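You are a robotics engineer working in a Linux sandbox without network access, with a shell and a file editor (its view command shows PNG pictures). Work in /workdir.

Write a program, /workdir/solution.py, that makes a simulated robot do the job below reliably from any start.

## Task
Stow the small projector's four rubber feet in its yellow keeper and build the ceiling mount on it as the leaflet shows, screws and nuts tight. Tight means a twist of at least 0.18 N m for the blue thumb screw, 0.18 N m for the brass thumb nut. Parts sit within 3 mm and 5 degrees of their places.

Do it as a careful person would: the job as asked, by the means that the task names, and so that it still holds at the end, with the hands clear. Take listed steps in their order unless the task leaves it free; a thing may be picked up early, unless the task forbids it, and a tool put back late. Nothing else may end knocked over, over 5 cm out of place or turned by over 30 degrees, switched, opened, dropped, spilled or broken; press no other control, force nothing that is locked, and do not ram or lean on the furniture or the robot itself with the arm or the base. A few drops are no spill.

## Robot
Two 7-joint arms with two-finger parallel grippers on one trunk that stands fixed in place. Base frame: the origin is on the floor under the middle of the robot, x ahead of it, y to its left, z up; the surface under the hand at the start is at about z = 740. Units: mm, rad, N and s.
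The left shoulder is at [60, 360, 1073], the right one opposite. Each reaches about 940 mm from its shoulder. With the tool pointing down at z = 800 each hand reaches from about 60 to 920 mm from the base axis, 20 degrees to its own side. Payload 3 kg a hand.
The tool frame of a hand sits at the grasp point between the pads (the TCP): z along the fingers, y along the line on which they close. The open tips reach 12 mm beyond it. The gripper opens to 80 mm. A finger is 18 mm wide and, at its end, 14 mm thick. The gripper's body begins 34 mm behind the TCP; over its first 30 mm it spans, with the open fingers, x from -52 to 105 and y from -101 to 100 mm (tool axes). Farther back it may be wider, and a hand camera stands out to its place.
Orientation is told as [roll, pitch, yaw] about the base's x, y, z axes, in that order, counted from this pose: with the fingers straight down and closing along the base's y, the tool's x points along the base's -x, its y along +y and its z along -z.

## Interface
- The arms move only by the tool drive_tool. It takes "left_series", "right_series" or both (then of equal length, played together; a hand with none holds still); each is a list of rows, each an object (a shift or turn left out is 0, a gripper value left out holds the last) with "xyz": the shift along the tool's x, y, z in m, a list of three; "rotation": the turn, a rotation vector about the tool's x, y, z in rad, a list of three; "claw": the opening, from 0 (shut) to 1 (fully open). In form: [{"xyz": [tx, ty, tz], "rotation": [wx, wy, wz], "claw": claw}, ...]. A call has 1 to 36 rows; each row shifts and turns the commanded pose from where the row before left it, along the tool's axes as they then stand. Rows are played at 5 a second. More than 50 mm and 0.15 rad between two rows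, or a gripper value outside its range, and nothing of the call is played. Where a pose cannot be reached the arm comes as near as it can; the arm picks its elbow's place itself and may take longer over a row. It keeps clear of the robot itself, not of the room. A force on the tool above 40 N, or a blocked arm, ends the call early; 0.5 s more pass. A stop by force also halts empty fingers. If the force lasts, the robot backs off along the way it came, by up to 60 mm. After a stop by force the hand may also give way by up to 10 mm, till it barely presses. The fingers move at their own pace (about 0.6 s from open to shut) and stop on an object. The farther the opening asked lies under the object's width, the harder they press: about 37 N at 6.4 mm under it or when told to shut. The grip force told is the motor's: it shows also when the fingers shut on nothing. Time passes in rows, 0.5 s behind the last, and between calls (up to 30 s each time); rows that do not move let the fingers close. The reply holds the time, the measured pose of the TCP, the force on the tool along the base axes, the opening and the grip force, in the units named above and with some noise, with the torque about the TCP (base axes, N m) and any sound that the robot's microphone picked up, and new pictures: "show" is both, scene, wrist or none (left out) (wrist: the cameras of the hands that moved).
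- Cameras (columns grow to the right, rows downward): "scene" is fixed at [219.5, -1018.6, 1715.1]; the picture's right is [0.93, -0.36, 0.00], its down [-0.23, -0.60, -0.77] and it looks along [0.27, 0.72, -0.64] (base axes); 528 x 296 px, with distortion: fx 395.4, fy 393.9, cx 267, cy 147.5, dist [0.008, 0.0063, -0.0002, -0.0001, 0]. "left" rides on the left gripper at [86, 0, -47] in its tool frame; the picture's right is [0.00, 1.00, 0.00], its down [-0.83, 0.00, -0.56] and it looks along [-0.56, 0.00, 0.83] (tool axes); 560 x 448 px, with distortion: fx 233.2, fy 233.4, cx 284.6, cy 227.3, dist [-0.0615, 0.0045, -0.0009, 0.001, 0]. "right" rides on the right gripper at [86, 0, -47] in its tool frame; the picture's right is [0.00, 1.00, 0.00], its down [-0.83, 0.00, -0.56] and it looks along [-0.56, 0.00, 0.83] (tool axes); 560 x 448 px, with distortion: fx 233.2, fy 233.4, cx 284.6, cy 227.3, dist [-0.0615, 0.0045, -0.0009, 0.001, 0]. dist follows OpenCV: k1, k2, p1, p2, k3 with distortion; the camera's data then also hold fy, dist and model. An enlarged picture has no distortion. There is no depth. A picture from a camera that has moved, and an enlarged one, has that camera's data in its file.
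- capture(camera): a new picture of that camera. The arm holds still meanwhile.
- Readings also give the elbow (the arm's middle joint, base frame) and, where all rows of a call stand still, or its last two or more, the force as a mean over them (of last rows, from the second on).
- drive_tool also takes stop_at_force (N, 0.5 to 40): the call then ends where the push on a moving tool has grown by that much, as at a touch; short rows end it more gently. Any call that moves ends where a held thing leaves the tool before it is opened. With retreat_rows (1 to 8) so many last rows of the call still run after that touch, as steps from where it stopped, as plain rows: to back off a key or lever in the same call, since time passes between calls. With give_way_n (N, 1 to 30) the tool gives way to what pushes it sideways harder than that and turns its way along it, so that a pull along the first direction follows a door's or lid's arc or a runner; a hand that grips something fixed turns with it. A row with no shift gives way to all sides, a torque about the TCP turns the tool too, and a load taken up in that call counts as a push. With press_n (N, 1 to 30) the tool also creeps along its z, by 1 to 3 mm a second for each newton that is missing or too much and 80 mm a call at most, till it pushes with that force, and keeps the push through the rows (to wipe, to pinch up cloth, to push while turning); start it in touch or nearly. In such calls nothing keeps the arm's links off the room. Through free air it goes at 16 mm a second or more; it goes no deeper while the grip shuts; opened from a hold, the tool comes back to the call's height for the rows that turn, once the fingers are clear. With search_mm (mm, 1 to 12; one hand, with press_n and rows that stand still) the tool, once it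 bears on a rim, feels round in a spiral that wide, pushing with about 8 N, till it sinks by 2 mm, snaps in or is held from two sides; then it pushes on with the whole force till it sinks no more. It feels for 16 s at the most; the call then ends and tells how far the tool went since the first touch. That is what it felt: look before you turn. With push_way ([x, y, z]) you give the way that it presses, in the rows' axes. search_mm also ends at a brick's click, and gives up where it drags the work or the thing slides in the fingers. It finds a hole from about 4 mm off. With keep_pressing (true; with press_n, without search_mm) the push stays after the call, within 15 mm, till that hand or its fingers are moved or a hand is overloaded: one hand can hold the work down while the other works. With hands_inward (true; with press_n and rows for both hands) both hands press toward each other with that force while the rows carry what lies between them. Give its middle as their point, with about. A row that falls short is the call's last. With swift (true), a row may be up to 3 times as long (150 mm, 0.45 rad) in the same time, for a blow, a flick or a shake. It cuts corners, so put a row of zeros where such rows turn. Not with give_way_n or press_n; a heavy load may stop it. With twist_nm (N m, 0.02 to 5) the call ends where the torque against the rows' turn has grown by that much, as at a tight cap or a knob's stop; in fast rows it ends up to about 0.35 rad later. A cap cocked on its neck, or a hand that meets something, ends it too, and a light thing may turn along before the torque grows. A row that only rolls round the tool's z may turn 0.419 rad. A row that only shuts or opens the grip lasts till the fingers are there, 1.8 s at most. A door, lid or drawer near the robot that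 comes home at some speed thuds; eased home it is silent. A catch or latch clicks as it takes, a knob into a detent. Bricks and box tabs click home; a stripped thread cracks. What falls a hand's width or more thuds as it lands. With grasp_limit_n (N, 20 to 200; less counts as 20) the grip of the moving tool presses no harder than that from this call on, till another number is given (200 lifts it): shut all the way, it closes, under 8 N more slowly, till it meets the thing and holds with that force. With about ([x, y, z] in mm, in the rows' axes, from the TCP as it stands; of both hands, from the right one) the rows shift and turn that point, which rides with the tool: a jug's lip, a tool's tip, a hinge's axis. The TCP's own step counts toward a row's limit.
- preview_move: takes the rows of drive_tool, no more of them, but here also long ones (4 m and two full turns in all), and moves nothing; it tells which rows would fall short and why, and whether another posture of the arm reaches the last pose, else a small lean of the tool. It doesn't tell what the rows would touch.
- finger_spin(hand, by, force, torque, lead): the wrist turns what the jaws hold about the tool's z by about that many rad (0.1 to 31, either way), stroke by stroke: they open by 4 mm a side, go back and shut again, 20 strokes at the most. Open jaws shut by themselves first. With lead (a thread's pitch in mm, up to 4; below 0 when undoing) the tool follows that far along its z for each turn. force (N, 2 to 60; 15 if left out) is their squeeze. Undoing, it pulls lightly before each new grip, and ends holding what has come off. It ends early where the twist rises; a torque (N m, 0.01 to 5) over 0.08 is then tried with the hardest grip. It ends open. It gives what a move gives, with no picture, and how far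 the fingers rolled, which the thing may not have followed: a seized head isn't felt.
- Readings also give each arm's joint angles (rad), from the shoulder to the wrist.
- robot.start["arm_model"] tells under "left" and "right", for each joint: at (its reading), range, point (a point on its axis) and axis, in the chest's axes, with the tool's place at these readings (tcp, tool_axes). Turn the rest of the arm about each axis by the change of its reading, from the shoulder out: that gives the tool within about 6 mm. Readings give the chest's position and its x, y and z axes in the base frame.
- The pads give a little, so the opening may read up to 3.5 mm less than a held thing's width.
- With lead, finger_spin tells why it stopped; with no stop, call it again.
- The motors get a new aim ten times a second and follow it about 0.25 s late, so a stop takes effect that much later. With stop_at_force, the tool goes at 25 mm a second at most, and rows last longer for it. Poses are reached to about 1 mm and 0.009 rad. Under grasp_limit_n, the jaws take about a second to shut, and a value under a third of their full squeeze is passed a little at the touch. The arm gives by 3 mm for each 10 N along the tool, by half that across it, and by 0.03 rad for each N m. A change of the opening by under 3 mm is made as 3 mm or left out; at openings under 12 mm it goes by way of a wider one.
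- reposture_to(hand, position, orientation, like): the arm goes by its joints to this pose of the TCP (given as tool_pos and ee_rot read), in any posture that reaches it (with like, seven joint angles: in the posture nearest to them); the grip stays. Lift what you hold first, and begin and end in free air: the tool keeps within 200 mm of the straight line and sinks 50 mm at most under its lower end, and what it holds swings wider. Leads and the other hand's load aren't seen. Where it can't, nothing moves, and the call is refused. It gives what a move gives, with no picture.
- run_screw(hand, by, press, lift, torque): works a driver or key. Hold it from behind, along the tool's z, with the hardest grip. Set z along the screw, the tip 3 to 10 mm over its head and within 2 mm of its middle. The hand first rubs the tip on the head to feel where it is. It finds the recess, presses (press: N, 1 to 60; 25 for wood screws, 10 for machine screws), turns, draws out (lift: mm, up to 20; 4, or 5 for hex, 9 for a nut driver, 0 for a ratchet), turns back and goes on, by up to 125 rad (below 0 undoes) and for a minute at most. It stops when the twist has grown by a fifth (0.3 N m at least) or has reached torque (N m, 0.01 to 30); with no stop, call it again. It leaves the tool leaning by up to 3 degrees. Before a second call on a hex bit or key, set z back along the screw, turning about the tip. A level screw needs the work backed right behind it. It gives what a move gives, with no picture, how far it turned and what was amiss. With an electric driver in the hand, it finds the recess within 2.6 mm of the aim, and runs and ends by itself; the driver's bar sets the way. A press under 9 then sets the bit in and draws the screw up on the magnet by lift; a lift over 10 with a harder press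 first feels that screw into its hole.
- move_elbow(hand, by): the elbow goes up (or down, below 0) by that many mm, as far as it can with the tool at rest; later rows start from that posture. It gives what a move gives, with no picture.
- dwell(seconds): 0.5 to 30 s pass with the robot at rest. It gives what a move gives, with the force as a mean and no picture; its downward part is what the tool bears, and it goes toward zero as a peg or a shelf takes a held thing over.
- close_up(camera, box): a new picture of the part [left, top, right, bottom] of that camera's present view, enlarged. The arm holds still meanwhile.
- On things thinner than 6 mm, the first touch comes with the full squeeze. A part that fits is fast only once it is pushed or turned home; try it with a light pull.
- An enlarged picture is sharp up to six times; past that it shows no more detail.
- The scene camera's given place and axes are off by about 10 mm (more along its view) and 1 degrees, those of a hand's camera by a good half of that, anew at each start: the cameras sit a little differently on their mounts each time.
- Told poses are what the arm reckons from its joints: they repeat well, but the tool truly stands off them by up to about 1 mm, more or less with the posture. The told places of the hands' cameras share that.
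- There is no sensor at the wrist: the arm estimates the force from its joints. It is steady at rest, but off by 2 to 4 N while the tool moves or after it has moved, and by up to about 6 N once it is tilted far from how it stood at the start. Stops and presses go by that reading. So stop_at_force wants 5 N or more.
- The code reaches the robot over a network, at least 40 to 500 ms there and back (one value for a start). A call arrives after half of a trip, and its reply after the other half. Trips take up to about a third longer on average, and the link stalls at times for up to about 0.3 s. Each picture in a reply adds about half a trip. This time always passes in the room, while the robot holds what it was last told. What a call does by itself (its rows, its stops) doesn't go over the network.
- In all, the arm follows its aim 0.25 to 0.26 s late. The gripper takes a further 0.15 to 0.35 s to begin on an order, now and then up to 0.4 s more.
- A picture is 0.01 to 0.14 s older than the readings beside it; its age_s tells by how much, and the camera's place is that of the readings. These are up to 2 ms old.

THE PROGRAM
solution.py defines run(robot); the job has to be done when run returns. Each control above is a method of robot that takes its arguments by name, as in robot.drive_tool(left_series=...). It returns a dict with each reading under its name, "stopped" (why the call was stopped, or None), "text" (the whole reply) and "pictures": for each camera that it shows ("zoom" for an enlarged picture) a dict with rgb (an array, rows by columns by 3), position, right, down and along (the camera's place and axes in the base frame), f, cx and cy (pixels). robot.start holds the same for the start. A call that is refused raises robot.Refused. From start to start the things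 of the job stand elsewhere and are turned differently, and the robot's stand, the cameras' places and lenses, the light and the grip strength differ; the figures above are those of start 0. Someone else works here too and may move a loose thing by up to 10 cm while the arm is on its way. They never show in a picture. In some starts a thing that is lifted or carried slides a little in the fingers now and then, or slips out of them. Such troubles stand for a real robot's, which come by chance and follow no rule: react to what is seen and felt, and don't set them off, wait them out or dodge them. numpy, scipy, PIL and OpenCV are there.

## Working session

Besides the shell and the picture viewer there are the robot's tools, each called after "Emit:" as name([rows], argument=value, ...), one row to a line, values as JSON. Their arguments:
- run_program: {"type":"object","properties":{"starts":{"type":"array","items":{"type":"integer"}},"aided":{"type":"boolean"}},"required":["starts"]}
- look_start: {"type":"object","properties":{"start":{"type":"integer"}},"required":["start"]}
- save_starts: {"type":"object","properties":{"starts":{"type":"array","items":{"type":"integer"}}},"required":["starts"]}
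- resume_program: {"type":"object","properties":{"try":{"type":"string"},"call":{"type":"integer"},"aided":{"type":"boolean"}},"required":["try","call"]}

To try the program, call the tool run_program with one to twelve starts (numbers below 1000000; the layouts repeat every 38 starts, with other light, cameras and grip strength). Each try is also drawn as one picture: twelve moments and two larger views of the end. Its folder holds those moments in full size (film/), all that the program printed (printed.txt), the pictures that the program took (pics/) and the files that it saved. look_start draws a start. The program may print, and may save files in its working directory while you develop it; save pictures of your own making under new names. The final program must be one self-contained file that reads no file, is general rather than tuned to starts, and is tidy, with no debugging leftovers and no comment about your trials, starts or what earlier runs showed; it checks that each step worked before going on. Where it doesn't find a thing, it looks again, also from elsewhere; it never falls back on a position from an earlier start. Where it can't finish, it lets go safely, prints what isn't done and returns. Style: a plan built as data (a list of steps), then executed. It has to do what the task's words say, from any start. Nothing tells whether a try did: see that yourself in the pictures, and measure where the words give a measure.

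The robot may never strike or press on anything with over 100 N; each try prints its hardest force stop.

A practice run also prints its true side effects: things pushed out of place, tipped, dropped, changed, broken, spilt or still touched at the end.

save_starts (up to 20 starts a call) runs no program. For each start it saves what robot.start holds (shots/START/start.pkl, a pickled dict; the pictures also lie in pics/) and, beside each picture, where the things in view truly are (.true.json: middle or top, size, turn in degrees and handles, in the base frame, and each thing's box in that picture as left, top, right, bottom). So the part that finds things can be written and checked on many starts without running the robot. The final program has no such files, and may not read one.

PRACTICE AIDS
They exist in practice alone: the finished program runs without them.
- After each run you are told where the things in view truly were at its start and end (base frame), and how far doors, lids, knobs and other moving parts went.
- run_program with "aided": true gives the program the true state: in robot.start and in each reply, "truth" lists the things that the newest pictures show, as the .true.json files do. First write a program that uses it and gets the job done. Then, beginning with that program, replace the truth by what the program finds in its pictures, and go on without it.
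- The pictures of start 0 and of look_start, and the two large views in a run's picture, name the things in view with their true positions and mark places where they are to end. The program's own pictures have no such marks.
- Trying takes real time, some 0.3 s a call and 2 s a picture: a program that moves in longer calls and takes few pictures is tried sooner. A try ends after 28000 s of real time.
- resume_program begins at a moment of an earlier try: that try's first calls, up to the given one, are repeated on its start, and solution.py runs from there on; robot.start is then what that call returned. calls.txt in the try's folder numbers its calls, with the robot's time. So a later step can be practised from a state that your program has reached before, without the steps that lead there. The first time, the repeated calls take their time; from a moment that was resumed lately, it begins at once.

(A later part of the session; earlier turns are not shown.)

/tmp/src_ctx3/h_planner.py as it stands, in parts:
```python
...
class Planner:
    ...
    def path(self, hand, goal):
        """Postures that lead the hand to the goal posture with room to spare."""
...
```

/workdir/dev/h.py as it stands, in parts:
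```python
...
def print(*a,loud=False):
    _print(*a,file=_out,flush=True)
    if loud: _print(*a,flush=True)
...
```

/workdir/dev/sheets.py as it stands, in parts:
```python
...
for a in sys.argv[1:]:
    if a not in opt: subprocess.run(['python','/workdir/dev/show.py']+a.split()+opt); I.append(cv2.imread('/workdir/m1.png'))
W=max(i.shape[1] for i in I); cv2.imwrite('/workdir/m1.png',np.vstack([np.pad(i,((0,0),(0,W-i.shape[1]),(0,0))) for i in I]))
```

Emit:
run_program(starts=[110,111,112,113,114,115,116,117])

```text
start 110: the program ran to its end; ended at 1967 s after 1605 calls; force stops 0; side effects: none; picture: runs/055_start110/film.png
truly, at the start (base frame, mm): small projector middle [750.0, -15.0, 787.0], turned 6.0 degrees; rubber foot middle [657.0, -86.0, 838.0], turned 6.0 degrees; rubber foot middle [642.0, 57.0, 838.0], turned 6.0 degrees; rubber foot middle [856.0, -66.0, 838.0], turned 6.0 degrees; rubber foot middle [841.0, 77.0, 838.0], turned 6.0 degrees; white spacer middle [508.0, -238.0, 749.0], turned -41.0 degrees; white spacer middle [445.0, -56.0, 749.0], turned 174.0 degrees; white spacer middle [736.0, -438.0, 749.0], turned -151.0 degrees; white spacer middle [547.0, -118.0, 749.0], turned 52.0 degrees; mount arm middle [515.0, 265.0, 762.0], turned -73.0 degrees; mount arm middle [620.0, 200.0, 764.0], turned -71.0 degrees; mount disc middle [852.0, -370.0, 764.0], turned 100.0 degrees; drop post middle [869.0, 309.0, 784.0], turned 97.0 degrees; red locking pin middle [597.0, -313.0, 764.0], turned -92.0 degrees; blue thumb screw middle [815.0, -189.0, 753.0], turned 8.0 degrees; blue thumb screw middle [495.0, -54.0, 753.0], turned -160.0 degrees
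truly, at the end (base frame, mm): small projector middle [646.0, 38.0, 787.0], turned 23.0 degrees; rubber foot middle [624.0, -50.0, 831.0], turned 16.0 degrees; rubber foot middle [691.0, -22.0, 831.0], turned -7.0 degrees; rubber foot middle [724.0, -7.0, 831.0], turned -7.0 degrees; rubber foot middle [658.0, -35.0, 831.0], turned -23.0 degrees; white spacer middle [706.0, 153.0, 838.0], turned 1.0 degrees; white spacer middle [761.0, 20.0, 838.0], turned 122.0 degrees; white spacer middle [577.0, -58.0, 838.0], turned -121.0 degrees; white spacer middle [521.0, 75.0, 838.0], turned 33.0 degrees; mount arm middle [569.0, 18.0, 846.0], turned -157.0 degrees; mount arm middle [714.0, 78.0, 846.0], turned 23.0 degrees; mount disc middle [641.0, 48.0, 872.0], turned 22.0 degrees; drop post middle [641.0, 47.0, 895.0], turned 23.0 degrees; red locking pin middle [645.0, 38.0, 878.0], turned 22.0 degrees; blue thumb screw middle [705.0, 153.0, 846.0], turned 120.0 degrees; blue thumb screw middle [521.0, 75.0, 846.0], turned 79.0 degrees

start 111: the program ran to its end; ended at 2178 s after 1580 calls; force stops 0; side effects: none; picture: runs/055_start111/film.png
truly, at the start (base frame, mm): small projector middle [677.0, 39.0, 787.0], turned -92.0 degrees; rubber foot middle [620.0, 141.0, 838.0], turned -92.0 degrees; rubber foot middle [764.0, 135.0, 838.0], turned -92.0 degrees; rubber foot middle [612.0, -59.0, 838.0], turned -92.0 degrees; rubber foot middle [756.0, -65.0, 838.0], turned -92.0 degrees; white spacer middle [830.0, -137.0, 749.0], turned -144.0 degrees; white spacer middle [544.0, -385.0, 749.0], turned -75.0 degrees; white spacer middle [465.0, -96.0, 749.0], turned -2.0 degrees; white spacer middle [578.0, -148.0, 757.0],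 turned 155.0 degrees; mount arm middle [604.0, 395.0, 752.0], turned 58.0 degrees; mount arm middle [675.0, 257.0, 764.0], turned -88.0 degrees; mount disc middle [902.0, -296.0, 764.0], turned -31.0 degrees; drop post middle [919.0, 361.0, 784.0], turned 140.0 degrees; red locking pin middle [588.0, -277.0, 764.0], turned -90.0 degrees; blue thumb screw middle [736.0, -211.0, 753.0], turned -10.0 degrees; blue thumb screw middle [875.0, -34.0, 753.0], turned -57.0 degrees
truly, at the end (base frame, mm): small projector middle [603.0, 56.0, 787.0], turned -118.0 degrees; rubber foot middle [566.0, 138.0, 831.0], turned -89.0 degrees; rubber foot middle [549.0, 106.0, 831.0], turned -103.0 degrees; rubber foot middle [532.0, 74.0, 831.0], turned -163.0 degrees; rubber foot middle [514.0, 42.0, 831.0], turned -148.0 degrees; white spacer middle [723.0, 104.0, 838.0], turned -135.0 degrees; white spacer middle [628.0, -71.0, 838.0], turned -30.0 degrees; white spacer middle [502.0, -4.0, 838.0], turned 38.0 degrees; white spacer middle [597.0, 173.0, 838.0], turned 174.0 degrees; mount arm middle [650.0, 119.0, 846.0], turned 61.0 degrees; mount arm middle [575.0, -18.0, 846.0], turned -118.0 degrees; mount disc middle [613.0, 51.0, 872.0], turned 61.0 degrees; drop post middle [613.0, 50.0, 895.0], turned 61.0 degrees; red locking pin middle [603.0, 55.0, 878.0], turned -118.0 degrees; blue thumb screw middle [723.0, 104.0, 846.0], turned -22.0 degrees; blue thumb screw middle [597.0, 173.0, 846.0], turned -36.0 degrees

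start 112: the program ran to its end; ended at 1952 s after 1409 calls; force stops 0; side effects: none; picture: runs/055_start112/film.png
truly, at the start (base frame, mm): small projector middle [639.0, 30.0, 787.0], turned -90.0 degrees; rubber foot middle [578.0, 130.0, 838.0], turned -90.0 degrees; rubber foot middle [722.0, 130.0, 838.0], turned -90.0 degrees; rubber foot middle [578.0, -70.0, 838.0], turned -90.0 degrees; rubber foot middle [722.0, -70.0, 838.0], turned -90.0 degrees; white spacer middle [479.0, -108.0, 749.0], turned -120.0 degrees; white spacer middle [560.0, -387.0, 749.0], turned -41.0 degrees; white spacer middle [574.0, -223.0, 757.0], turned -99.0 degrees; white spacer middle [805.0, -144.0, 749.0], turned -94.0 degrees; mount arm middle [540.0, 421.0, 757.0], turned -73.0 degrees; mount arm middle [555.0, 268.0, 764.0], turned -90.0 degrees; mount disc middle [821.0, -292.0, 764.0], turned -10.0 degrees; drop post middle [763.0, 381.0, 784.0], turned 27.0 degrees; red locking pin middle [551.0, -287.0, 764.0], turned -90.0 degrees; blue thumb screw middle [451.0, -224.0, 753.0], turned -144.0 degrees; blue thumb screw middle [458.0, -308.0, 753.0], turned -97.0 degrees
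truly, at the end (base frame, mm): small projector middle [603.0, 41.0, 787.0], turned -86.0 degrees; rubber foot middle [530.0, 54.0, 831.0], turned -56.0 degrees; rubber foot middle [527.0, 90.0, 831.0], turned -56.0 degrees; rubber foot middle [533.0, 17.0, 831.0], turned -116.0 degrees; rubber foot middle [536.0, -19.0, 831.0], turned -116.0 degrees; white spacer middle [678.0, 147.0, 838.0], turned -89.0 degrees; white spacer middle [550.0, -63.0, 838.0], turned 6.0 degrees; white spacer middle [693.0, -52.0, 838.0], turned -73.0 degrees; white spacer middle [535.0, 136.0, 838.0], turned -18.0 degrees; mount arm middle [608.0, 120.0, 846.0], turned 94.0 degrees; mount arm middle [620.0, -36.0, 846.0], turned -85.0 degrees; mount disc middle [614.0, 41.0, 872.0], turned 94.0 degrees; drop post middle [613.0, 41.0, 895.0], turned -86.0 degrees; red locking pin middle [603.0, 40.0, 878.0], turned -85.0 degrees; blue thumb screw middle [678.0, 147.0, 846.0], turned 10.0 degrees; blue thumb screw middle [534.0, 136.0, 846.0], turned 45.0 degrees

start 113: the program ran to its end; ended at 2109 s after 1553 calls; force stops 0; side effects: none; picture: runs/055_start113/film.png
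truly, at the start (base frame, mm): small projector middle [683.0, -8.0, 787.0], turned -91.0 degrees; rubber foot middle [623.0, 93.0, 838.0], turned -91.0 degrees; rubber foot middle [767.0, 90.0, 838.0], turned -91.0 degrees; rubber foot middle [620.0, -107.0, 838.0], turned -91.0 degrees; rubber foot middle [764.0, -110.0, 838.0], turned -91.0 degrees; white spacer middle [522.0, -278.0, 749.0], turned 7.0 degrees; white spacer middle [512.0, -196.0, 749.0], turned -148.0 degrees; white spacer middle [705.0, -429.0, 749.0], turned -69.0 degrees; white spacer middle [654.0, -441.0, 749.0], turned -88.0 degrees; mount arm middle [643.0, 347.0, 753.0], turned 162.0 degrees; mount arm middle [622.0, 182.0, 764.0], turned -91.0 degrees; mount disc middle [820.0, -270.0, 764.0], turned -90.0 degrees; drop post middle [853.0, 99.0, 784.0], turned 90.0 degrees; red locking pin middle [619.0, -337.0, 764.0], turned -90.0 degrees; blue thumb screw middle [833.0, -103.0, 753.0], turned 4.0 degrees; blue thumb screw middle [508.0, -369.0, 752.0], turned -87.0 degrees
truly, at the end (base frame, mm): small projector middle [659.0, -38.0, 787.0], turned -93.0 degrees; rubber foot middle [590.0, 20.0, 831.0], turned -63.0 degrees; rubber foot middle [585.0, -88.0, 831.0], turned -63.0 degrees; rubber foot middle [588.0, -17.0, 831.0], turned -123.0 degrees; rubber foot middle [587.0, -53.0, 831.0], turned -122.0 degrees; white spacer middle [604.0, 65.0, 838.0], turned 31.0 degrees; white spacer middle [748.0, 58.0, 838.0], turned 97.0 degrees; white spacer middle [737.0, -142.0, 838.0], turned -12.0 degrees; white spacer middle [593.0, -135.0, 838.0], turned -51.0 degrees; mount arm middle [675.0, 40.0, 846.0], turned 87.0 degrees; mount arm middle [665.0, -116.0, 846.0], turned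 -92.0 degrees; mount disc middle [669.0, -37.0, 872.0], turned -93.0 degrees; drop post middle [669.0, -37.0, 895.0], turned 87.0 degrees; red locking pin middle [658.0, -37.0, 878.0], turned -93.0 degrees; blue thumb screw middle [737.0, -142.0, 846.0], turned -56.0 degrees; blue thumb screw middle [593.0, -135.0, 846.0], turned -124.0 degrees

start 114: the program ran to its end; ended at 1745 s after 1347 calls; force stops 0; side effects: none; picture: runs/055_start114/film.png
truly, at the start (base frame, mm): small projector middle [672.0, 15.0, 787.0], turned -179.0 degrees; rubber foot middle [772.0, 78.0, 838.0], turned -179.0 degrees; rubber foot middle [773.0, -66.0, 838.0], turned -179.0 degrees; rubber foot middle [572.0, 75.0, 838.0], turned -179.0 degrees; rubber foot middle [573.0, -69.0, 838.0], turned -179.0 degrees; white spacer middle [596.0, -440.0, 749.0], turned -167.0 degrees; white spacer middle [614.0, -403.0, 749.0], turned -74.0 degrees; white spacer middle [580.0, -154.0, 749.0], turned 43.0 degrees; white spacer middle [472.0, 47.0, 749.0], turned 77.0 degrees; mount arm middle [633.0, 389.0, 752.0], turned 80.0 degrees; mount arm middle [621.0, 210.0, 758.0], turned -83.0 degrees; mount disc middle [770.0, -322.0, 764.0], turned 5.0 degrees; drop post middle [795.0, 316.0, 784.0], turned -68.0 degrees; red locking pin middle [551.0, -337.0, 764.0], turned -90.0 degrees; blue thumb screw middle [478.0, -122.0, 753.0], turned -24.0 degrees; blue thumb screw middle [457.0, -68.0, 753.0], turned 94.0 degrees
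truly, at the end (base frame, mm): small projector middle [672.0, 14.0, 787.0], turned -179.0 degrees; rubber foot middle [653.0, 86.0, 831.0], turned -164.0 degrees; rubber foot middle [617.0, 84.0, 831.0], turned 165.0 degrees; rubber foot middle [725.0, 87.0, 831.0], turned -149.0 degrees; rubber foot middle [689.0, 86.0, 831.0], turned -134.0 degrees; white spacer middle [573.0, -70.0, 838.0], turned -116.0 degrees; white spacer middle [571.0, 74.0, 838.0], turned -53.0 degrees; white spacer middle [773.0, -68.0, 838.0], turned 18.0 degrees; white spacer middle [771.0, 76.0, 838.0], turned -4.0 degrees; mount arm middle [750.0, 4.0, 846.0], turned 1.0 degrees; mount arm middle [595.0, 3.0, 846.0], turned -179.0 degrees; mount disc middle [672.0, 4.0, 872.0], turned 0.0 degrees; drop post middle [672.0, 4.0, 895.0], turned 0.0 degrees; red locking pin middle [671.0, 15.0, 878.0], turned -180.0 degrees; blue thumb screw middle [771.0, 76.0, 846.0], turned -170.0 degrees; blue thumb screw middle [773.0, -68.0, 846.0], turned -93.0 degrees

start 115: the program ran to its end; ended at 1985 s after 1505 calls; force stops 0; side effects: none; picture: runs/055_start115/film.png
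truly, at the start (base frame, mm): small projector middle [627.0, 4.0, 787.0], turned -90.0 degrees; rubber foot middle [565.0, 104.0, 838.0], turned -90.0 degrees; rubber foot middle [709.0, 105.0, 838.0], turned -90.0 degrees; rubber foot middle [566.0, -96.0, 838.0], turned -90.0 degrees; rubber foot middle [710.0, -95.0, 838.0], turned -90.0 degrees; white spacer middle [770.0, -119.0, 749.0], turned -173.0 degrees; white spacer middle [558.0, -157.0, 749.0], turned 108.0 degrees; white spacer middle [475.0, -206.0, 749.0], turned -3.0 degrees; white spacer middle [561.0, -406.0, 749.0], turned -168.0 degrees; mount arm middle [661.0, 326.0, 762.0], turned 103.0 degrees; mount arm middle [625.0, 222.0, 764.0], turned -74.0 degrees; mount disc middle [904.0, -364.0, 764.0], turned 151.0 degrees; drop post middle [861.0, 305.0, 784.0], turned 146.0 degrees; red locking pin middle [601.0, -337.0, 764.0], turned -90.0 degrees; blue thumb screw middle [735.0, -426.0, 753.0], turned -21.0 degrees; blue thumb screw middle [510.0, -367.0, 753.0], turned 147.0 degrees
truly, at the end (base frame, mm): small projector middle [627.0, 3.0, 787.0], turned -90.0 degrees; rubber foot middle [555.0, 21.0, 831.0], turned -60.0 degrees; rubber foot middle [555.0, 57.0, 831.0], turned -75.0 degrees; rubber foot middle [555.0, -52.0, 831.0], turned -120.0 degrees; rubber foot middle [555.0, -16.0, 831.0], turned -105.0 degrees; white spacer middle [566.0, -97.0, 838.0], turned 11.0 degrees; white spacer middle [710.0, -96.0, 838.0], turned -135.0 degrees; mount arm middle [637.0, 81.0, 846.0], turned 91.0 degrees; mount arm middle [638.0, -74.0, 846.0], turned -90.0 degrees; mount disc middle [638.0, 4.0, 872.0], turned 90.0 degrees; drop post middle [638.0, 4.0, 895.0], turned 90.0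 degrees; red locking pin middle [627.0, 4.0, 878.0], turned -89.0 degrees; blue thumb screw middle [565.0, 102.0, 846.0], turned 86.0 degrees; blue thumb screw middle [566.0, -98.0, 846.0], turned -91.0 degrees; blue thumb screw middle [710.0, -97.0, 846.0], turned -83.0 degrees; blue thumb screw middle [709.0, 103.0, 846.0], turned 0.0 degrees

start 116: the program ran to its end; ended at 1689 s after 1269 calls; force stops 0; side effects: none; picture: runs/055_start116/film.png
truly, at the start (base frame, mm): small projector middle [668.0, 21.0, 787.0], turned -94.0 degrees; rubber foot middle [614.0, 125.0, 838.0], turned -94.0 degrees; rubber foot middle [758.0, 115.0, 838.0], turned -94.0 degrees; rubber foot middle [600.0, -74.0, 838.0], turned -94.0 degrees; rubber foot middle [744.0, -85.0, 838.0], turned -94.0 degrees; white spacer middle [441.0, -194.0, 749.0], turned -45.0 degrees; white spacer middle [591.0, -364.0, 749.0], turned 92.0 degrees; white spacer middle [506.0, 104.0, 749.0], turned -54.0 degrees; white spacer middle [724.0, -347.0, 749.0], turned 104.0 degrees; mount arm middle [550.0, 343.0, 754.0], turned -59.0 degrees; mount arm middle [576.0, 237.0, 764.0], turned -79.0 degrees; mount disc middle [777.0, -228.0, 764.0], turned -89.0 degrees; drop post middle [896.0, 359.0, 784.0], turned -69.0 degrees; red locking pin middle [551.0, -287.0, 764.0], turned -90.0 degrees; blue thumb screw middle [493.0, -139.0, 753.0], turned 71.0 degrees; blue thumb screw middle [456.0, -39.0, 753.0], turned -130.0 degrees
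truly, at the end (base frame, mm): small projector middle [667.0, 19.0, 787.0], turned -95.0 degrees; rubber foot middle [599.0, 80.0, 831.0], turned -80.0 degrees; rubber foot middle [597.0, 44.0, 831.0], turned -80.0 degrees; rubber foot middle [593.0, 7.0, 831.0], turned -140.0 degrees; rubber foot middle [591.0, -29.0, 831.0], turned -125.0 degrees; white spacer middle [757.0, 113.0, 838.0], turned 18.0 degrees; white spacer middle [597.0, -75.0, 838.0], turned 129.0 degrees; white spacer middle [614.0, 124.0, 838.0], turned -75.0 degrees; white spacer middle [741.0, -88.0, 838.0], turned 130.0 degrees; mount arm middle [684.0, 97.0, 846.0], turned 85.0 degrees; mount arm middle [670.0, -60.0, 846.0], turned -94.0 degrees; mount disc middle [677.0, 18.0, 872.0], turned -95.0 degrees; drop post middle [678.0, 17.0, 895.0], turned -94.0 degrees; red locking pin middle [666.0, 18.0, 878.0], turned -94.0 degrees; blue thumb screw middle [614.0, 124.0, 846.0], turned 95.0 degrees; blue thumb screw middle [757.0, 112.0, 846.0], turned 67.0 degrees

start 117: the program ran to its end; ended at 2228 s after 1788 calls; force stops 0; side effects: none; picture: runs/055_start117/film.png
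truly, at the start (base frame, mm): small projector middle [603.0, 91.0, 787.0], turned -94.0 degrees; rubber foot middle [549.0, 195.0, 838.0], turned -94.0 degrees; rubber foot middle [693.0, 185.0, 838.0], turned -94.0 degrees; rubber foot middle [535.0, -4.0, 838.0], turned -94.0 degrees; rubber foot middle [678.0, -15.0, 838.0], turned -94.0 degrees; white spacer middle [804.0, -55.0, 749.0], turned 74.0 degrees; white spacer middle [784.0, 87.0, 749.0], turned -13.0 degrees; white spacer middle [497.0, -326.0, 749.0], turned 82.0 degrees; white spacer middle [336.0, -178.0, 749.0], turned -87.0 degrees; mount arm middle [643.0, 454.0, 754.0], turned 62.0 degrees; mount arm middle [606.0, 322.0, 764.0], turned -94.0 degrees; mount disc middle [770.0, -170.0, 764.0], turned -90.0 degrees; drop post middle [845.0, 375.0, 784.0], turned 178.0 degrees; red locking pin middle [551.0, -237.0, 764.0], turned -90.0 degrees; blue thumb screw middle [523.0, -339.0, 753.0], turned 52.0 degrees; blue thumb screw middle [793.0, 36.0, 753.0], turned 84.0 degrees
truly, at the end (base frame, mm): small projector middle [605.0, 88.0, 787.0], turned -92.0 degrees; rubber foot middle [534.0, 109.0, 831.0], turned -77.0 degrees; rubber foot middle [536.0, 146.0, 831.0], turned -77.0 degrees; rubber foot middle [533.0, 73.0, 831.0], turned -62.0 degrees; rubber foot middle [532.0, 37.0, 831.0], turned -62.0 degrees; white spacer middle [692.0, 186.0, 838.0], turned 102.0 degrees; white spacer middle [548.0, 191.0, 838.0], turned 149.0 degrees; white spacer middle [685.0, -15.0, 838.0], turned 159.0 degrees; mount arm middle [620.0, 167.0, 846.0], turned 88.0 degrees; mount arm middle [613.0, 9.0, 846.0], turned -92.0 degrees; mount disc middle [617.0, 88.0, 872.0], turned -93.0 degrees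; drop post middle [617.0, 88.0, 895.0], turned 88.0 degrees; red locking pin middle [606.0, 89.0, 878.0], turned -94.0 degrees; blue thumb screw middle [684.0, -15.0, 846.0], turned 84.0 degrees; blue thumb screw middle [692.0, 185.0, 846.0], turned -2.0 degrees; blue thumb screw middle [548.0, 191.0, 846.0], turned -8.0 degrees
```

```bash
cd /workdir; cmp solution.py bak/c15a.py && echo same; for s in 110 111 112 113 114 115 116 117; do echo "$s printed: $(wc -c < runs/055_start$s/printed.txt) pics: $(ls runs/055_start$s/pics/*.png | wc -l)"; done; ls runs/055_start110 runs/055_start110/pics | tail -22; tail -5 runs/055_start110/calls.txt | cut -c1-200
```

```text
same
110 printed: 0 pics: 325
111 printed: 0 pics: 340
112 printed: 0 pics: 332
113 printed: 0 pics: 479
114 printed: 0 pics: 330
115 printed: 0 pics: 338
116 printed: 0 pics: 314
117 printed: 0 pics: 345
852_zoom.json
852_zoom.png
853_zoom.json
853_zoom.png
856_zoom.json
856_zoom.png
857_zoom.json
857_zoom.png
858_zoom.json
858_zoom.png
909_zoom.json
909_zoom.png
910_zoom.json
910_zoom.png
911_zoom.json
911_zoom.png
915_zoom.json
915_zoom.png
916_zoom.json
916_zoom.png
917_zoom.json
917_zoom.png
1601 1960.5 s dwell
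1602 1960.6 s close_up
1603 1963.9 s reposture_to
1604 1966.3 s reposture_to
1605 1967.0 s reposture_to
```

```bash
cd /workdir && cat > dev/ends.py <<'EOF'
# last inspection pictures of clean runs: ends.py RUN [n per start]
import sys,glob,cv2,numpy as np,os
rows=[]
for d in sorted(glob.glob('/workdir/runs/%s_start*'%sys.argv[1])):
    p=sorted(glob.glob(d+'/pics/*.png'),key=lambda f:int(os.path.basename(f).split('_')[0]))[-5:]
    ims=[cv2.resize(cv2.imread(f),(380,330),interpolation=cv2.INTER_AREA) for f in (p[0],p[3])]
    cv2.putText(ims[0],d.split('start')[-1],(5,22),0,.8,(0,255,255),2); rows.append(np.hstack(ims))
if len(rows)%2: rows.append(rows[0]*0)
cv2.imwrite('/workdir/m1.png',np.vstack([np.hstack(rows[i:i+2]) for i in range(0,len(rows),2)]))
EOF
python dev/ends.py 055
```

```text
(no output)
```

View /workdir/m1.png

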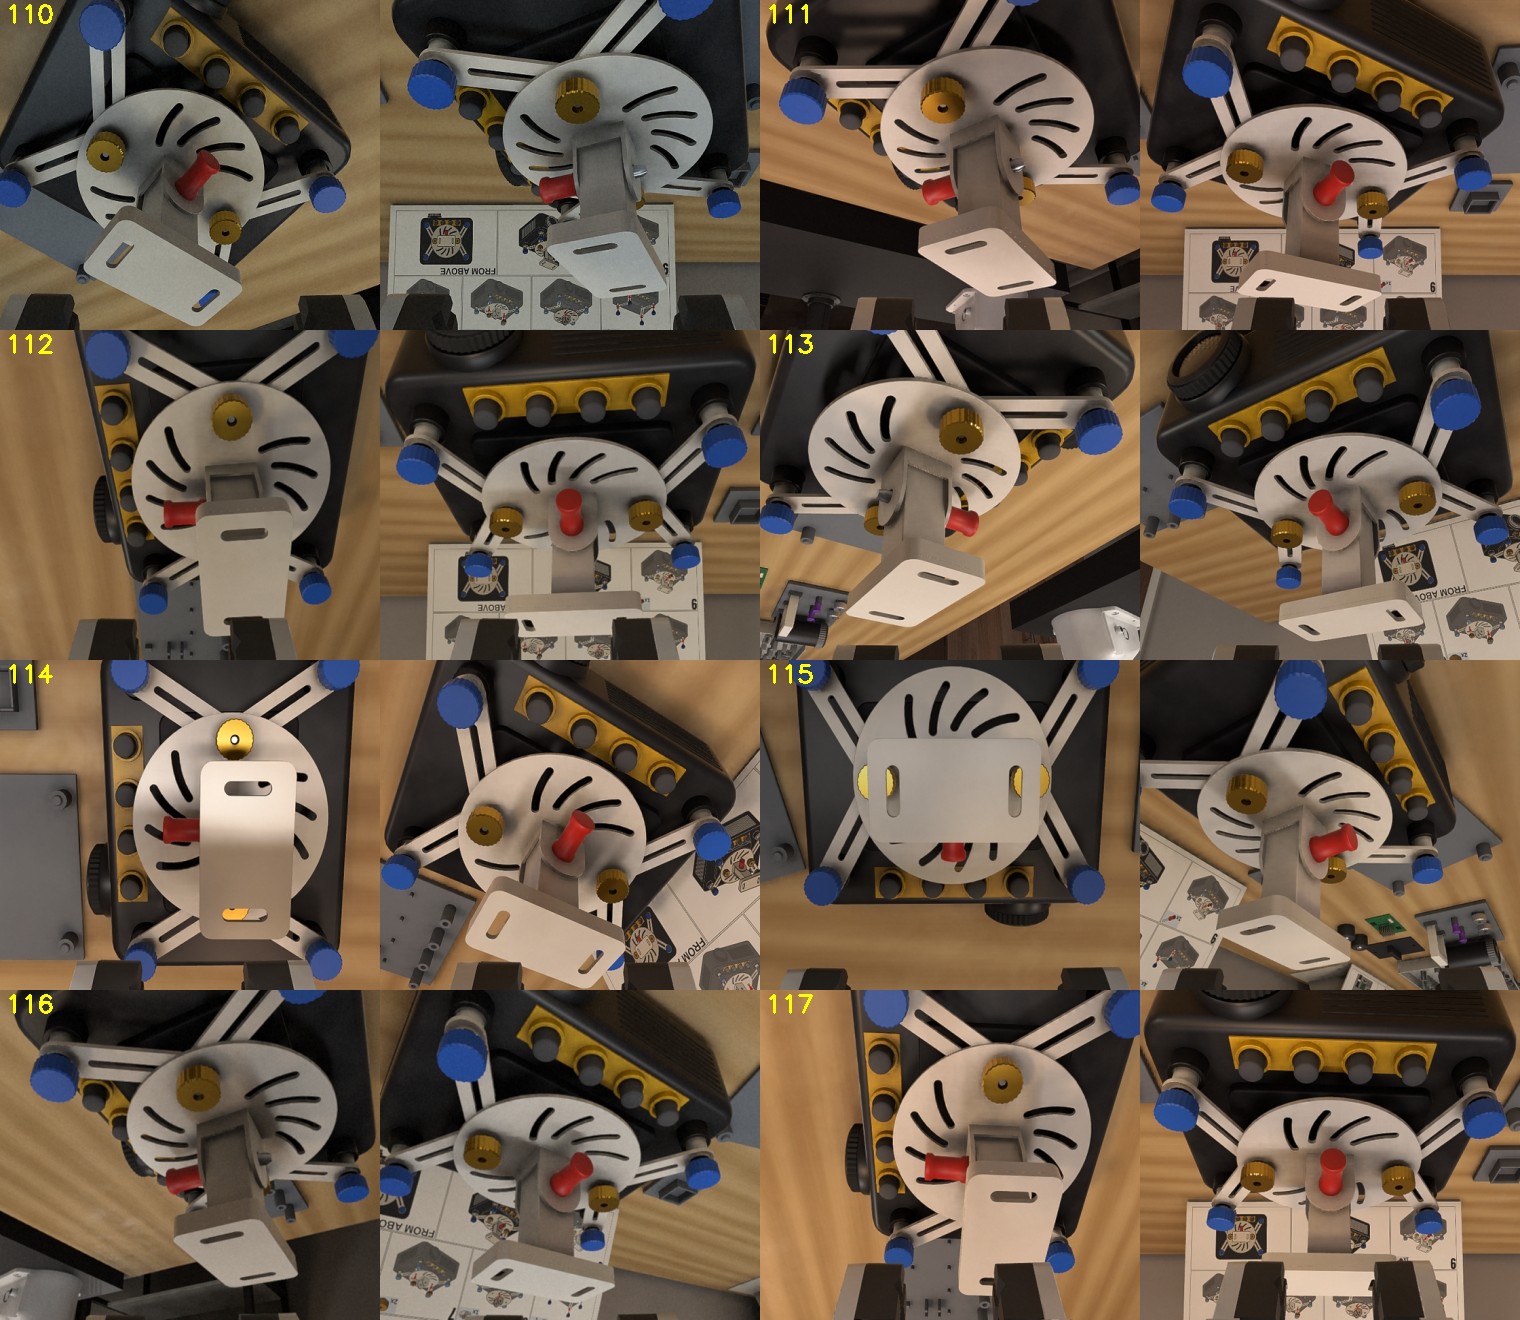

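Emit:
run_program(starts=[118,119,120,121])

```text
start 118: the program ran to its end; ended at 1717 s after 1288 calls; force stops 0; side effects: none; picture: runs/056_start118/film.png
truly, at the start (base frame, mm): small projector middle [655.0, 112.0, 787.0], turned -178.0 degrees; rubber foot middle [753.0, 177.0, 838.0], turned -178.0 degrees; rubber foot middle [758.0, 33.0, 838.0], turned -178.0 degrees; rubber foot middle [553.0, 170.0, 838.0], turned -178.0 degrees; rubber foot middle [558.0, 26.0, 838.0], turned -178.0 degrees; white spacer middle [479.0, -303.0, 749.0], turned -162.0 degrees; white spacer middle [726.0, -134.0, 749.0], turned 156.0 degrees; white spacer middle [536.0, -173.0, 757.0], turned 31.0 degrees; white spacer middle [395.0, 5.0, 749.0], turned 86.0 degrees; mount arm middle [560.0, 390.0, 764.0], turned 119.0 degrees; mount arm middle [595.0, 327.0, 764.0], turned -61.0 degrees; mount disc middle [872.0, -248.0, 764.0], turned 75.0 degrees; drop post middle [794.0, 464.0, 784.0], turned 26.0 degrees; red locking pin middle [547.0, -206.0, 764.0], turned -95.0 degrees; blue thumb screw middle [634.0, -338.0, 753.0], turned -33.0 degrees; blue thumb screw middle [474.0, -13.0, 753.0], turned -54.0 degrees
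truly, at the end (base frame, mm): small projector middle [655.0, 114.0, 787.0], turned -178.0 degrees; rubber foot middle [706.0, 188.0, 831.0], turned -163.0 degrees; rubber foot middle [598.0, 184.0, 831.0], turned -148.0 degrees; rubber foot middle [670.0, 187.0, 831.0], turned -148.0 degrees; rubber foot middle [634.0, 185.0, 831.0], turned -133.0 degrees; white spacer middle [757.0, 34.0, 838.0], turned -129.0 degrees; white spacer middle [558.0, 28.0, 838.0], turned -173.0 degrees; white spacer middle [753.0, 178.0, 838.0], turned 85.0 degrees; white spacer middle [553.0, 171.0, 838.0], turned 95.0 degrees; mount arm middle [578.0, 100.0, 846.0], turned -178.0 degrees; mount arm middle [733.0, 105.0, 846.0], turned 1.0 degrees; mount disc middle [656.0, 103.0, 872.0], turned 1.0 degrees; drop post middle [656.0, 103.0, 895.0], turned 1.0 degrees; red locking pin middle [656.0, 114.0, 878.0], turned -180.0 degrees; blue thumb screw middle [553.0, 172.0, 846.0], turned 126.0 degrees; blue thumb screw middle [757.0, 34.0, 846.0], turned -45.0 degrees

start 119: the program ran to its end; ended at 1983 s after 1383 calls; force stops 0; side effects: none; picture: runs/056_start119/film.png
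truly, at the start (base frame, mm): small projector middle [672.0, 146.0, 787.0], turned 2.0 degrees; rubber foot middle [575.0, 81.0, 838.0], turned 2.0 degrees; rubber foot middle [569.0, 225.0, 838.0], turned 2.0 degrees; rubber foot middle [774.0, 88.0, 838.0], turned 2.0 degrees; rubber foot middle [769.0, 232.0, 838.0], turned 2.0 degrees; white spacer middle [463.0, 148.0, 749.0], turned 35.0 degrees; white spacer middle [788.0, -54.0, 749.0], turned 14.0 degrees; white spacer middle [522.0, -24.0, 749.0], turned 71.0 degrees; white spacer middle [535.0, -250.0, 749.0], turned -3.0 degrees; mount arm middle [652.0, 491.0, 757.0], turned 23.0 degrees; mount arm middle [608.0, 345.0, 764.0], turned -90.0 degrees; mount disc middle [839.0, -213.0, 764.0], turned -60.0 degrees; drop post middle [842.0, 395.0, 792.0], turned -92.0 degrees; red locking pin middle [601.0, -187.0, 764.0], turned -90.0 degrees; blue thumb screw middle [851.0, 213.0, 753.0], turned -162.0 degrees; blue thumb screw middle [857.0, 23.0, 753.0], turned -140.0 degrees
truly, at the end (base frame, mm): small projector middle [640.0, 168.0, 787.0], turned 3.0 degrees; rubber foot middle [662.0, 98.0, 831.0], turned 48.0 degrees; rubber foot middle [626.0, 96.0, 831.0], turned 18.0 degrees; rubber foot middle [698.0, 100.0, 831.0], turned 17.0 degrees; rubber foot middle [590.0, 93.0, 831.0], turned 17.0 degrees; white spacer middle [535.0, 245.0, 838.0], turned 6.0 degrees; white spacer middle [544.0, 101.0, 838.0], turned 48.0 degrees; white spacer middle [734.0, 256.0, 838.0], turned 92.0 degrees; white spacer middle [743.0, 113.0, 838.0], turned 28.0 degrees; mount arm middle [562.0, 174.0, 846.0], turned -176.0 degrees; mount arm middle [717.0, 183.0, 846.0], turned 3.0 degrees; mount disc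 middle [640.0, 179.0, 872.0], turned 4.0 degrees; drop post middle [640.0, 179.0, 895.0], turned 4.0 degrees; red locking pin middle [641.0, 168.0, 878.0], turned 4.0 degrees; blue thumb screw middle [535.0, 245.0, 846.0], turned 41.0 degrees; blue thumb screw middle [735.0, 256.0, 846.0], turned 16.0 degrees

start 120: the program ran to its end; ended at 1781 s after 1381 calls; force stops 0; side effects: none; picture: runs/056_start120/film.png
truly, at the start (base frame, mm): small projector middle [633.0, 39.0, 787.0], turned -89.0 degrees; rubber foot middle [570.0, 139.0, 838.0], turned -89.0 degrees; rubber foot middle [714.0, 140.0, 838.0], turned -89.0 degrees; rubber foot middle [573.0, -61.0, 838.0], turned -89.0 degrees; rubber foot middle [717.0, -60.0, 838.0], turned -89.0 degrees; white spacer middle [815.0, 44.0, 749.0], turned 131.0 degrees; white spacer middle [361.0, -173.0, 749.0], turned -102.0 degrees; white spacer middle [644.0, -396.0, 749.0], turned 130.0 degrees; white spacer middle [822.0, -88.0, 749.0], turned -54.0 degrees; mount arm middle [546.0, 334.0, 761.0], turned 101.0 degrees; mount arm middle [600.0, 248.0, 764.0], turned -88.0 degrees; mount disc middle [770.0, -220.0, 764.0], turned -90.0 degrees; drop post middle [886.0, 228.0, 784.0], turned -63.0 degrees; red locking pin middle [551.0, -287.0, 764.0], turned -90.0 degrees; blue thumb screw middle [802.0, -39.0, 753.0], turned -27.0 degrees; blue thumb screw middle [706.0, -263.0, 752.0], turned -171.0 degrees
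truly, at the end (base frame, mm): small projector middle [621.0, 23.0, 787.0], turned -90.0 degrees; rubber foot middle [549.0, 42.0, 831.0], turned -61.0 degrees; rubber foot middle [549.0, 78.0, 831.0], turned -60.0 degrees; rubber foot middle [548.0, 5.0, 831.0], turned -102.0 degrees; rubber foot middle [549.0, -31.0, 831.0], turned -120.0 degrees; white spacer middle [559.0, -76.0, 838.0], turned -144.0 degrees; white spacer middle [560.0, 123.0, 838.0], turned -67.0 degrees; white spacer middle [703.0, -78.0, 838.0], turned 154.0 degrees; white spacer middle [704.0, 123.0, 838.0], turned -28.0 degrees; mount arm middle [632.0, 101.0, 846.0], turned 90.0 degrees; mount arm middle [631.0, -55.0, 846.0], turned -91.0 degrees; mount disc middle [632.0, 23.0, 872.0], turned -90.0 degrees; drop post middle [633.0, 23.0, 895.0], turned -90.0 degrees; red locking pin middle [621.0, 22.0, 878.0], turned -89.0 degrees; blue thumb screw middle [703.0, -77.0, 846.0], turned -94.0 degrees; blue thumb screw middle [704.0, 123.0, 846.0], turned 153.0 degrees

start 121: the program ran to its end; ended at 2009 s after 1518 calls; force stops 0; side effects: none; picture: runs/056_start121/film.png
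truly, at the start (base frame, mm): small projector middle [709.0, -22.0, 787.0], turned -88.0 degrees; rubber foot middle [644.0, 76.0, 838.0], turned -88.0 degrees; rubber foot middle [788.0, 82.0, 838.0], turned -88.0 degrees; rubber foot middle [652.0, -124.0, 838.0], turned -88.0 degrees; rubber foot middle [796.0, -118.0, 838.0], turned -88.0 degrees; white spacer middle [700.0, -282.0, 757.0], turned -164.0 degrees; white spacer middle [882.0, -124.0, 749.0], turned 100.0 degrees; white spacer middle [878.0, -71.0, 749.0], turned -50.0 degrees; white spacer middle [537.0, -86.0, 749.0], turned -147.0 degrees; mount arm middle [681.0, 355.0, 754.0], turned 52.0 degrees; mount arm middle [540.0, 195.0, 756.0], turned -82.0 degrees; mount disc middle [818.0, -292.0, 764.0], turned -90.0 degrees; drop post middle [814.0, 325.0, 784.0], turned 78.0 degrees; red locking pin middle [601.0, -337.0, 764.0], turned -90.0 degrees; blue thumb screw middle [719.0, -196.0, 761.0], turned -12.0 degrees; blue thumb screw middle [537.0, -140.0, 753.0], turned -147.0 degrees
truly, at the end (base frame, mm): small projector middle [662.0, 34.0, 787.0], turned -85.0 degrees; rubber foot middle [586.0, 83.0, 831.0], turned -56.0 degrees; rubber foot middle [595.0, -25.0, 831.0], turned -70.0 degrees; rubber foot middle [589.0, 46.0, 831.0], turned -100.0 degrees; rubber foot middle [593.0, 10.0, 831.0], turned -103.0 degrees; white spacer middle [753.0, -58.0, 838.0], turned 139.0 degrees; white spacer middle [593.0, 128.0, 838.0], turned -14.0 degrees; white spacer middle [610.0, -70.0, 838.0], turned 146.0 degrees; white spacer middle [736.0, 141.0, 838.0], turned -125.0 degrees; mount arm middle [679.0, -42.0, 846.0], turned -85.0 degrees; mount arm middle [666.0, 113.0, 846.0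], turned 95.0 degrees; mount disc middle [672.0, 36.0, 872.0], turned -85.0 degrees; drop post middle [673.0, 35.0, 895.0], turned 95.0 degrees; red locking pin middle [661.0, 34.0, 878.0], turned -84.0 degrees; blue thumb screw middle [610.0, -71.0, 846.0], turned -97.0 degrees; blue thumb screw middle [593.0, 129.0, 846.0], turned 85.0 degrees
```

```bash
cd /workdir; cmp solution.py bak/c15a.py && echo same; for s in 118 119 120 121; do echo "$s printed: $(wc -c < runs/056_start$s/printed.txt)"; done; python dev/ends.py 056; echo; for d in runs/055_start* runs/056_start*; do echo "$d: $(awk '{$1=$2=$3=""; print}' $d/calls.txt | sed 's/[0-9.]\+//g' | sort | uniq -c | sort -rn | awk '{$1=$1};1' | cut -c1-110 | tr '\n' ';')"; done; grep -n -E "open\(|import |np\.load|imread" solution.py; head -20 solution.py
```

```text
same
118 printed: 0
119 printed: 0
120 printed: 0
121 printed: 0

runs/055_start110: 1075 drive_tool;322 close_up;185 reposture_to;23 dwell;
runs/055_start111: 1014 drive_tool;337 close_up;197 reposture_to;32 dwell;
runs/055_start112: 869 drive_tool;329 close_up;184 reposture_to;27 dwell;
runs/055_start113: 782 drive_tool;476 close_up;250 reposture_to;45 dwell;
runs/055_start114: 803 drive_tool;327 close_up;186 reposture_to;27 dwell;
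runs/055_start115: 903 drive_tool;335 close_up;207 reposture_to;34 dwell;
runs/055_start116: 773 drive_tool;311 close_up;166 reposture_to;19 dwell;
runs/055_start117: 1229 drive_tool;342 close_up;186 reposture_to;31 dwell;
runs/056_start118: 773 drive_tool;317 close_up;169 reposture_to;19 dwell;
runs/056_start119: 853 drive_tool;329 close_up;178 reposture_to;23 dwell;
runs/056_start120: 828 drive_tool;332 close_up;194 reposture_to;27 dwell;
runs/056_start121: 908 drive_tool;348 close_up;227 reposture_to;35 dwell;
7:from collections import Counter, namedtuple
8:from contextlib import contextmanager, suppress
9:from dataclasses import dataclass
10:from functools import partial
11:from itertools import chain, compress, cycle
13:import cv2
14:import numpy as np
15:from scipy.optimize import least_squares
16:from scipy.spatial.transform import Rotation
"""Stow a projector's rubber feet and build the ceiling mount on it.

Every part is described by a small solid model. The hand cameras are calibrated on the yellow keeper, the
parts are found by colour and measured by fitting their models to edges, and a planner picks grasps that
are within reach and clear of everything on the table. Units: mm, rad, N.
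"""
from collections import Counter, namedtuple
from contextlib import contextmanager, suppress
from dataclasses import dataclass
from functools import partial
from itertools import chain, compress, cycle

import cv2
import numpy as np
from scipy.optimize import least_squares
from scipy.spatial.transform import Rotation

cv2.setNumThreads(1)
```

View /workdir/m1.png

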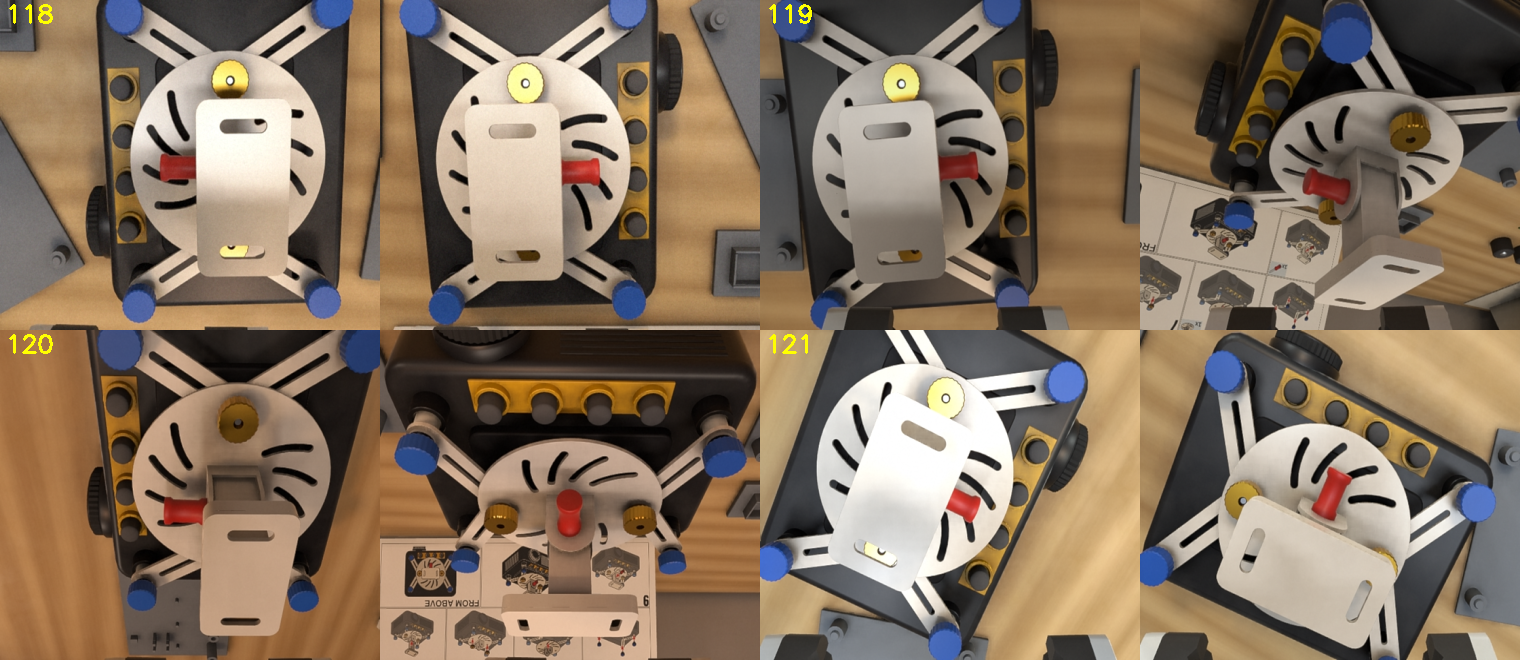

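```bash
cd /workdir && ls runs/056_start118; cat > dev/tol.py <<'EOF'
import numpy as np
# true end places from the run replies: projector (x,y,yaw); feet; spacers; screws; arms, disc, post, pin (x,y,yaw)
D={
110:((646,38,23),[(624,-50),(691,-22),(724,-7),(658,-35)],[(706,153),(761,20),(577,-58),(521,75)],[(705,153),(521,75)],[(569,18,-157),(714,78,23)],(641,48,22),(641,47,23),(645,38,22)),
111:((603,56,-118),[(566,138),(549,106),(532,74),(514,42)],[(723,104),(628,-71),(502,-4),(597,173)],[(723,104),(597,173)],[(650,119,61),(575,-18,-118)],(613,51,61),(613,50,61),(603,55,-118)),
112:((603,41,-86),[(530,54),(527,90),(533,17),(536,-19)],[(678,147),(550,-63),(693,-52),(535,136)],[(678,147),(534,136)],[(608,120,94),(620,-36,-85)],(614,41,94),(613,41,-86),(603,40,-85)),
113:((659,-38,-93),[(590,20),(585,-88),(588,-17),(587,-53)],[(604,65),(748,58),(737,-142),(593,-135)],[(737,-142),(593,-135)],[(675,40,87),(665,-116,-92)],(669,-37,-93),(669,-37,87),(658,-37,-93)),
114:((672,14,-179),[(653,86),(617,84),(725,87),(689,86)],[(573,-70),(571,74),(773,-68),(771,76)],[(771,76),(773,-68)],[(750,4,1),(595,3,-179)],(672,4,0),(672,4,0),(671,15,-180)),
115:((627,3,-90),[(555,21),(555,57),(555,-52),(555,-16)],[(566,-97),(710,-96)],[(565,102),(566,-98),(710,-97),(709,103)],[(637,81,91),(638,-74,-90)],(638,4,90),(638,4,90),(627,4,-89)),
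116:((667,19,-95),[(599,80),(597,44),(593,7),(591,-29)],[(757,113),(597,-75),(614,124),(741,-88)],[(614,124),(757,112)],[(684,97,85),(670,-60,-94)],(677,18,-95),(678,17,-94),(666,18,-94)),
117:((605,88,-92),[(534,109),(536,146),(533,73),(532,37)],[(692,186),(548,191),(685,-15)],[(684,-15),(692,185),(548,191)],[(620,167,88),(613,9,-92)],(617,88,-93),(617,88,88),(606,89,-94)),
118:((655,114,-178),[(706,188),(598,184),(670,187),(634,185)],[(757,34),(558,28),(753,178),(553,171)],[(553,172),(757,34)],[(578,100,-178),(733,105,1)],(656,103,1),(656,103,1),(656,114,-180)),
119:((640,168,3),[(662,98),(626,96),(698,100),(590,93)],[(535,245),(544,101),(734,256),(743,113)],[(535,245),(735,256)],[(562,174,-176),(717,183,3)],(640,179,4),(640,179,4),(641,168,4)),
120:((621,23,-90),[(549,42),(549,78),(548,5),(549,-31)],[(559,-76),(560,123),(703,-78),(704,123)],[(703,-77),(704,123)],[(632,101,90),(631,-55,-91)],(632,23,-90),(633,23,-90),(621,22,-89)),
121:((662,34,-85),[(586,83),(595,-25),(589,46),(593,10)],[(753,-58),(593,128),(610,-70),(736,141)],[(610,-71),(593,129)],[(679,-42,-85),(666,113,95)],(672,36,-85),(673,35,95),(661,34,-84))}
S=[(100,72),(100,-72),(-100,-72),(-100,72)]; R=[(x,-82.4) for x in(-54,-18,18,54)]
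for s,(P,F,Sp,Sc,A,Di,Po,Pi) in D.items():
    a=np.radians(P[2]); M=np.array([[np.cos(a),-np.sin(a)],[np.sin(a),np.cos(a)]]); loc=lambda p:(np.array(p[:2])-P[:2])@M+[0,-11]
    off=lambda ps,T:max(min(np.linalg.norm(loc(p)-t) for t in T) for p in ps)
    ang=max(abs((p[2]-P[2]+90)%180-90) for p in A+[Di,Po,Pi])
    L=[l.split() for l in open(__import__('glob').glob('runs/05[56]_start%d/calls.txt'%s)[0]) if l[0].isdigit()]
    dw=sorted(round(float(b[1])-float(a_[1]),1) for a_,b in zip(L,L[1:]) if b[3]=='dwell')
    print(s,'mm: feet %.1f spacers %.1f screws %.1f arms %.1f disc %.1f post %.1f pin %.1f'%(off(F,R),off(Sp,S),off(Sc,S),off(A,[(78,0),(-78,0)]),off([Di],[(0,0)]),off([Po],[(0,0)]),off([Pi],[(0,-10.6)])),'deg',ang,'| projector moved to',P,'| dwells',dw[0],dw[len(dw)//2],dw[-4:])
EOF
python dev/tol.py; grep -n "dwell" solution.py
```

```text
calls.txt
film
film.png
pics
printed.txt
solution.py
110 mm: feet 1.4 spacers 1.3 screws 0.8 arms 1.0 disc 0.7 post 1.3 pin 0.9 deg 1 | projector moved to (646, 38, 23) | dwells 1.0 1.1 [1.1, 1.1, 1.1, 1.1]
111 mm: feet 1.1 spacers 1.4 screws 1.3 arms 1.1 disc 0.3 post 0.9 pin 0.9 deg 1 | projector moved to (603, 56, -118) | dwells 1.1 1.2 [1.2, 1.3, 1.3, 1.6]
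112 mm: feet 1.2 spacers 1.0 screws 1.3 arms 0.7 disc 0.8 post 1.2 pin 1.1 deg 1 | projector moved to (603, 41, -86) | dwells 1.1 1.2 [1.2, 1.2, 1.2, 1.2]
113 mm: feet 1.0 spacers 1.0 screws 0.4 arms 1.2 disc 1.9 post 1.9 pin 1.7 deg 1 | projector moved to (659, -38, -93) | dwells 1.0 1.1 [1.1, 1.1, 1.1, 1.1]
114 mm: feet 1.0 spacers 0.9 screws 0.9 arms 1.6 disc 1.0 post 1.0 pin 1.7 deg 1 | projector moved to (672, 14, -179) | dwells 1.0 1.1 [1.1, 1.1, 1.1, 1.1]
115 mm: feet 1.2 spacers 1.0 screws 1.4 arms 1.0 disc 1.0 post 1.0 pin 1.1 deg 1 | projector moved to (627, 3, -90) | dwells 1.1 1.2 [1.2, 1.6, 1.6, 1.7]
116 mm: feet 1.9 spacers 2.1 screws 1.5 arms 1.5 disc 1.0 post 1.0 pin 1.7 deg 1 | projector moved to (667, 19, -95) | dwells 1.0 1.1 [1.1, 1.1, 1.1, 1.2]
117 mm: feet 1.6 spacers 1.1 screws 1.0 arms 1.9 disc 1.1 post 1.1 pin 1.2 deg 2 | projector moved to (605, 88, -92) | dwells 1.1 1.1 [1.2, 1.2, 1.2, 1.3]
118 mm: feet 1.1 spacers 1.0 screws 1.0 arms 0.8 disc 0.6 post 0.6 pin 1.1 deg 2 | projector moved to (655, 114, -178) | dwells 1.1 1.1 [1.1, 1.1, 1.2, 1.2]
119 mm: feet 0.9 spacers 1.5 screws 1.0 arms 1.0 disc 0.6 post 0.6 pin 1.1 deg 1 | projector moved to (640, 168, 3) | dwells 1.2 1.2 [1.3, 1.3, 1.3, 1.3]
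120 mm: feet 1.6 spacers 1.4 screws 1.0 arms 1.0 disc 0.0 post 1.0 pin 1.1 deg 1 | projector moved to (621, 23, -90) | dwells 1.0 1.1 [1.1, 1.1, 1.1, 1.2]
121 mm: feet 1.4 spacers 0.9 screws 0.8 arms 1.1 disc 1.4 post 0.1 pin 1.4 deg 1 | projector moved to (662, 34, -85) | dwells 1.0 1.1 [1.1, 1.1, 1.1, 1.1]
2036:            hand.call('dwell', seconds=0.5)
2293:                hand.call('dwell', seconds=1.0)
2463:            hand.call('dwell', seconds=1.0)
```

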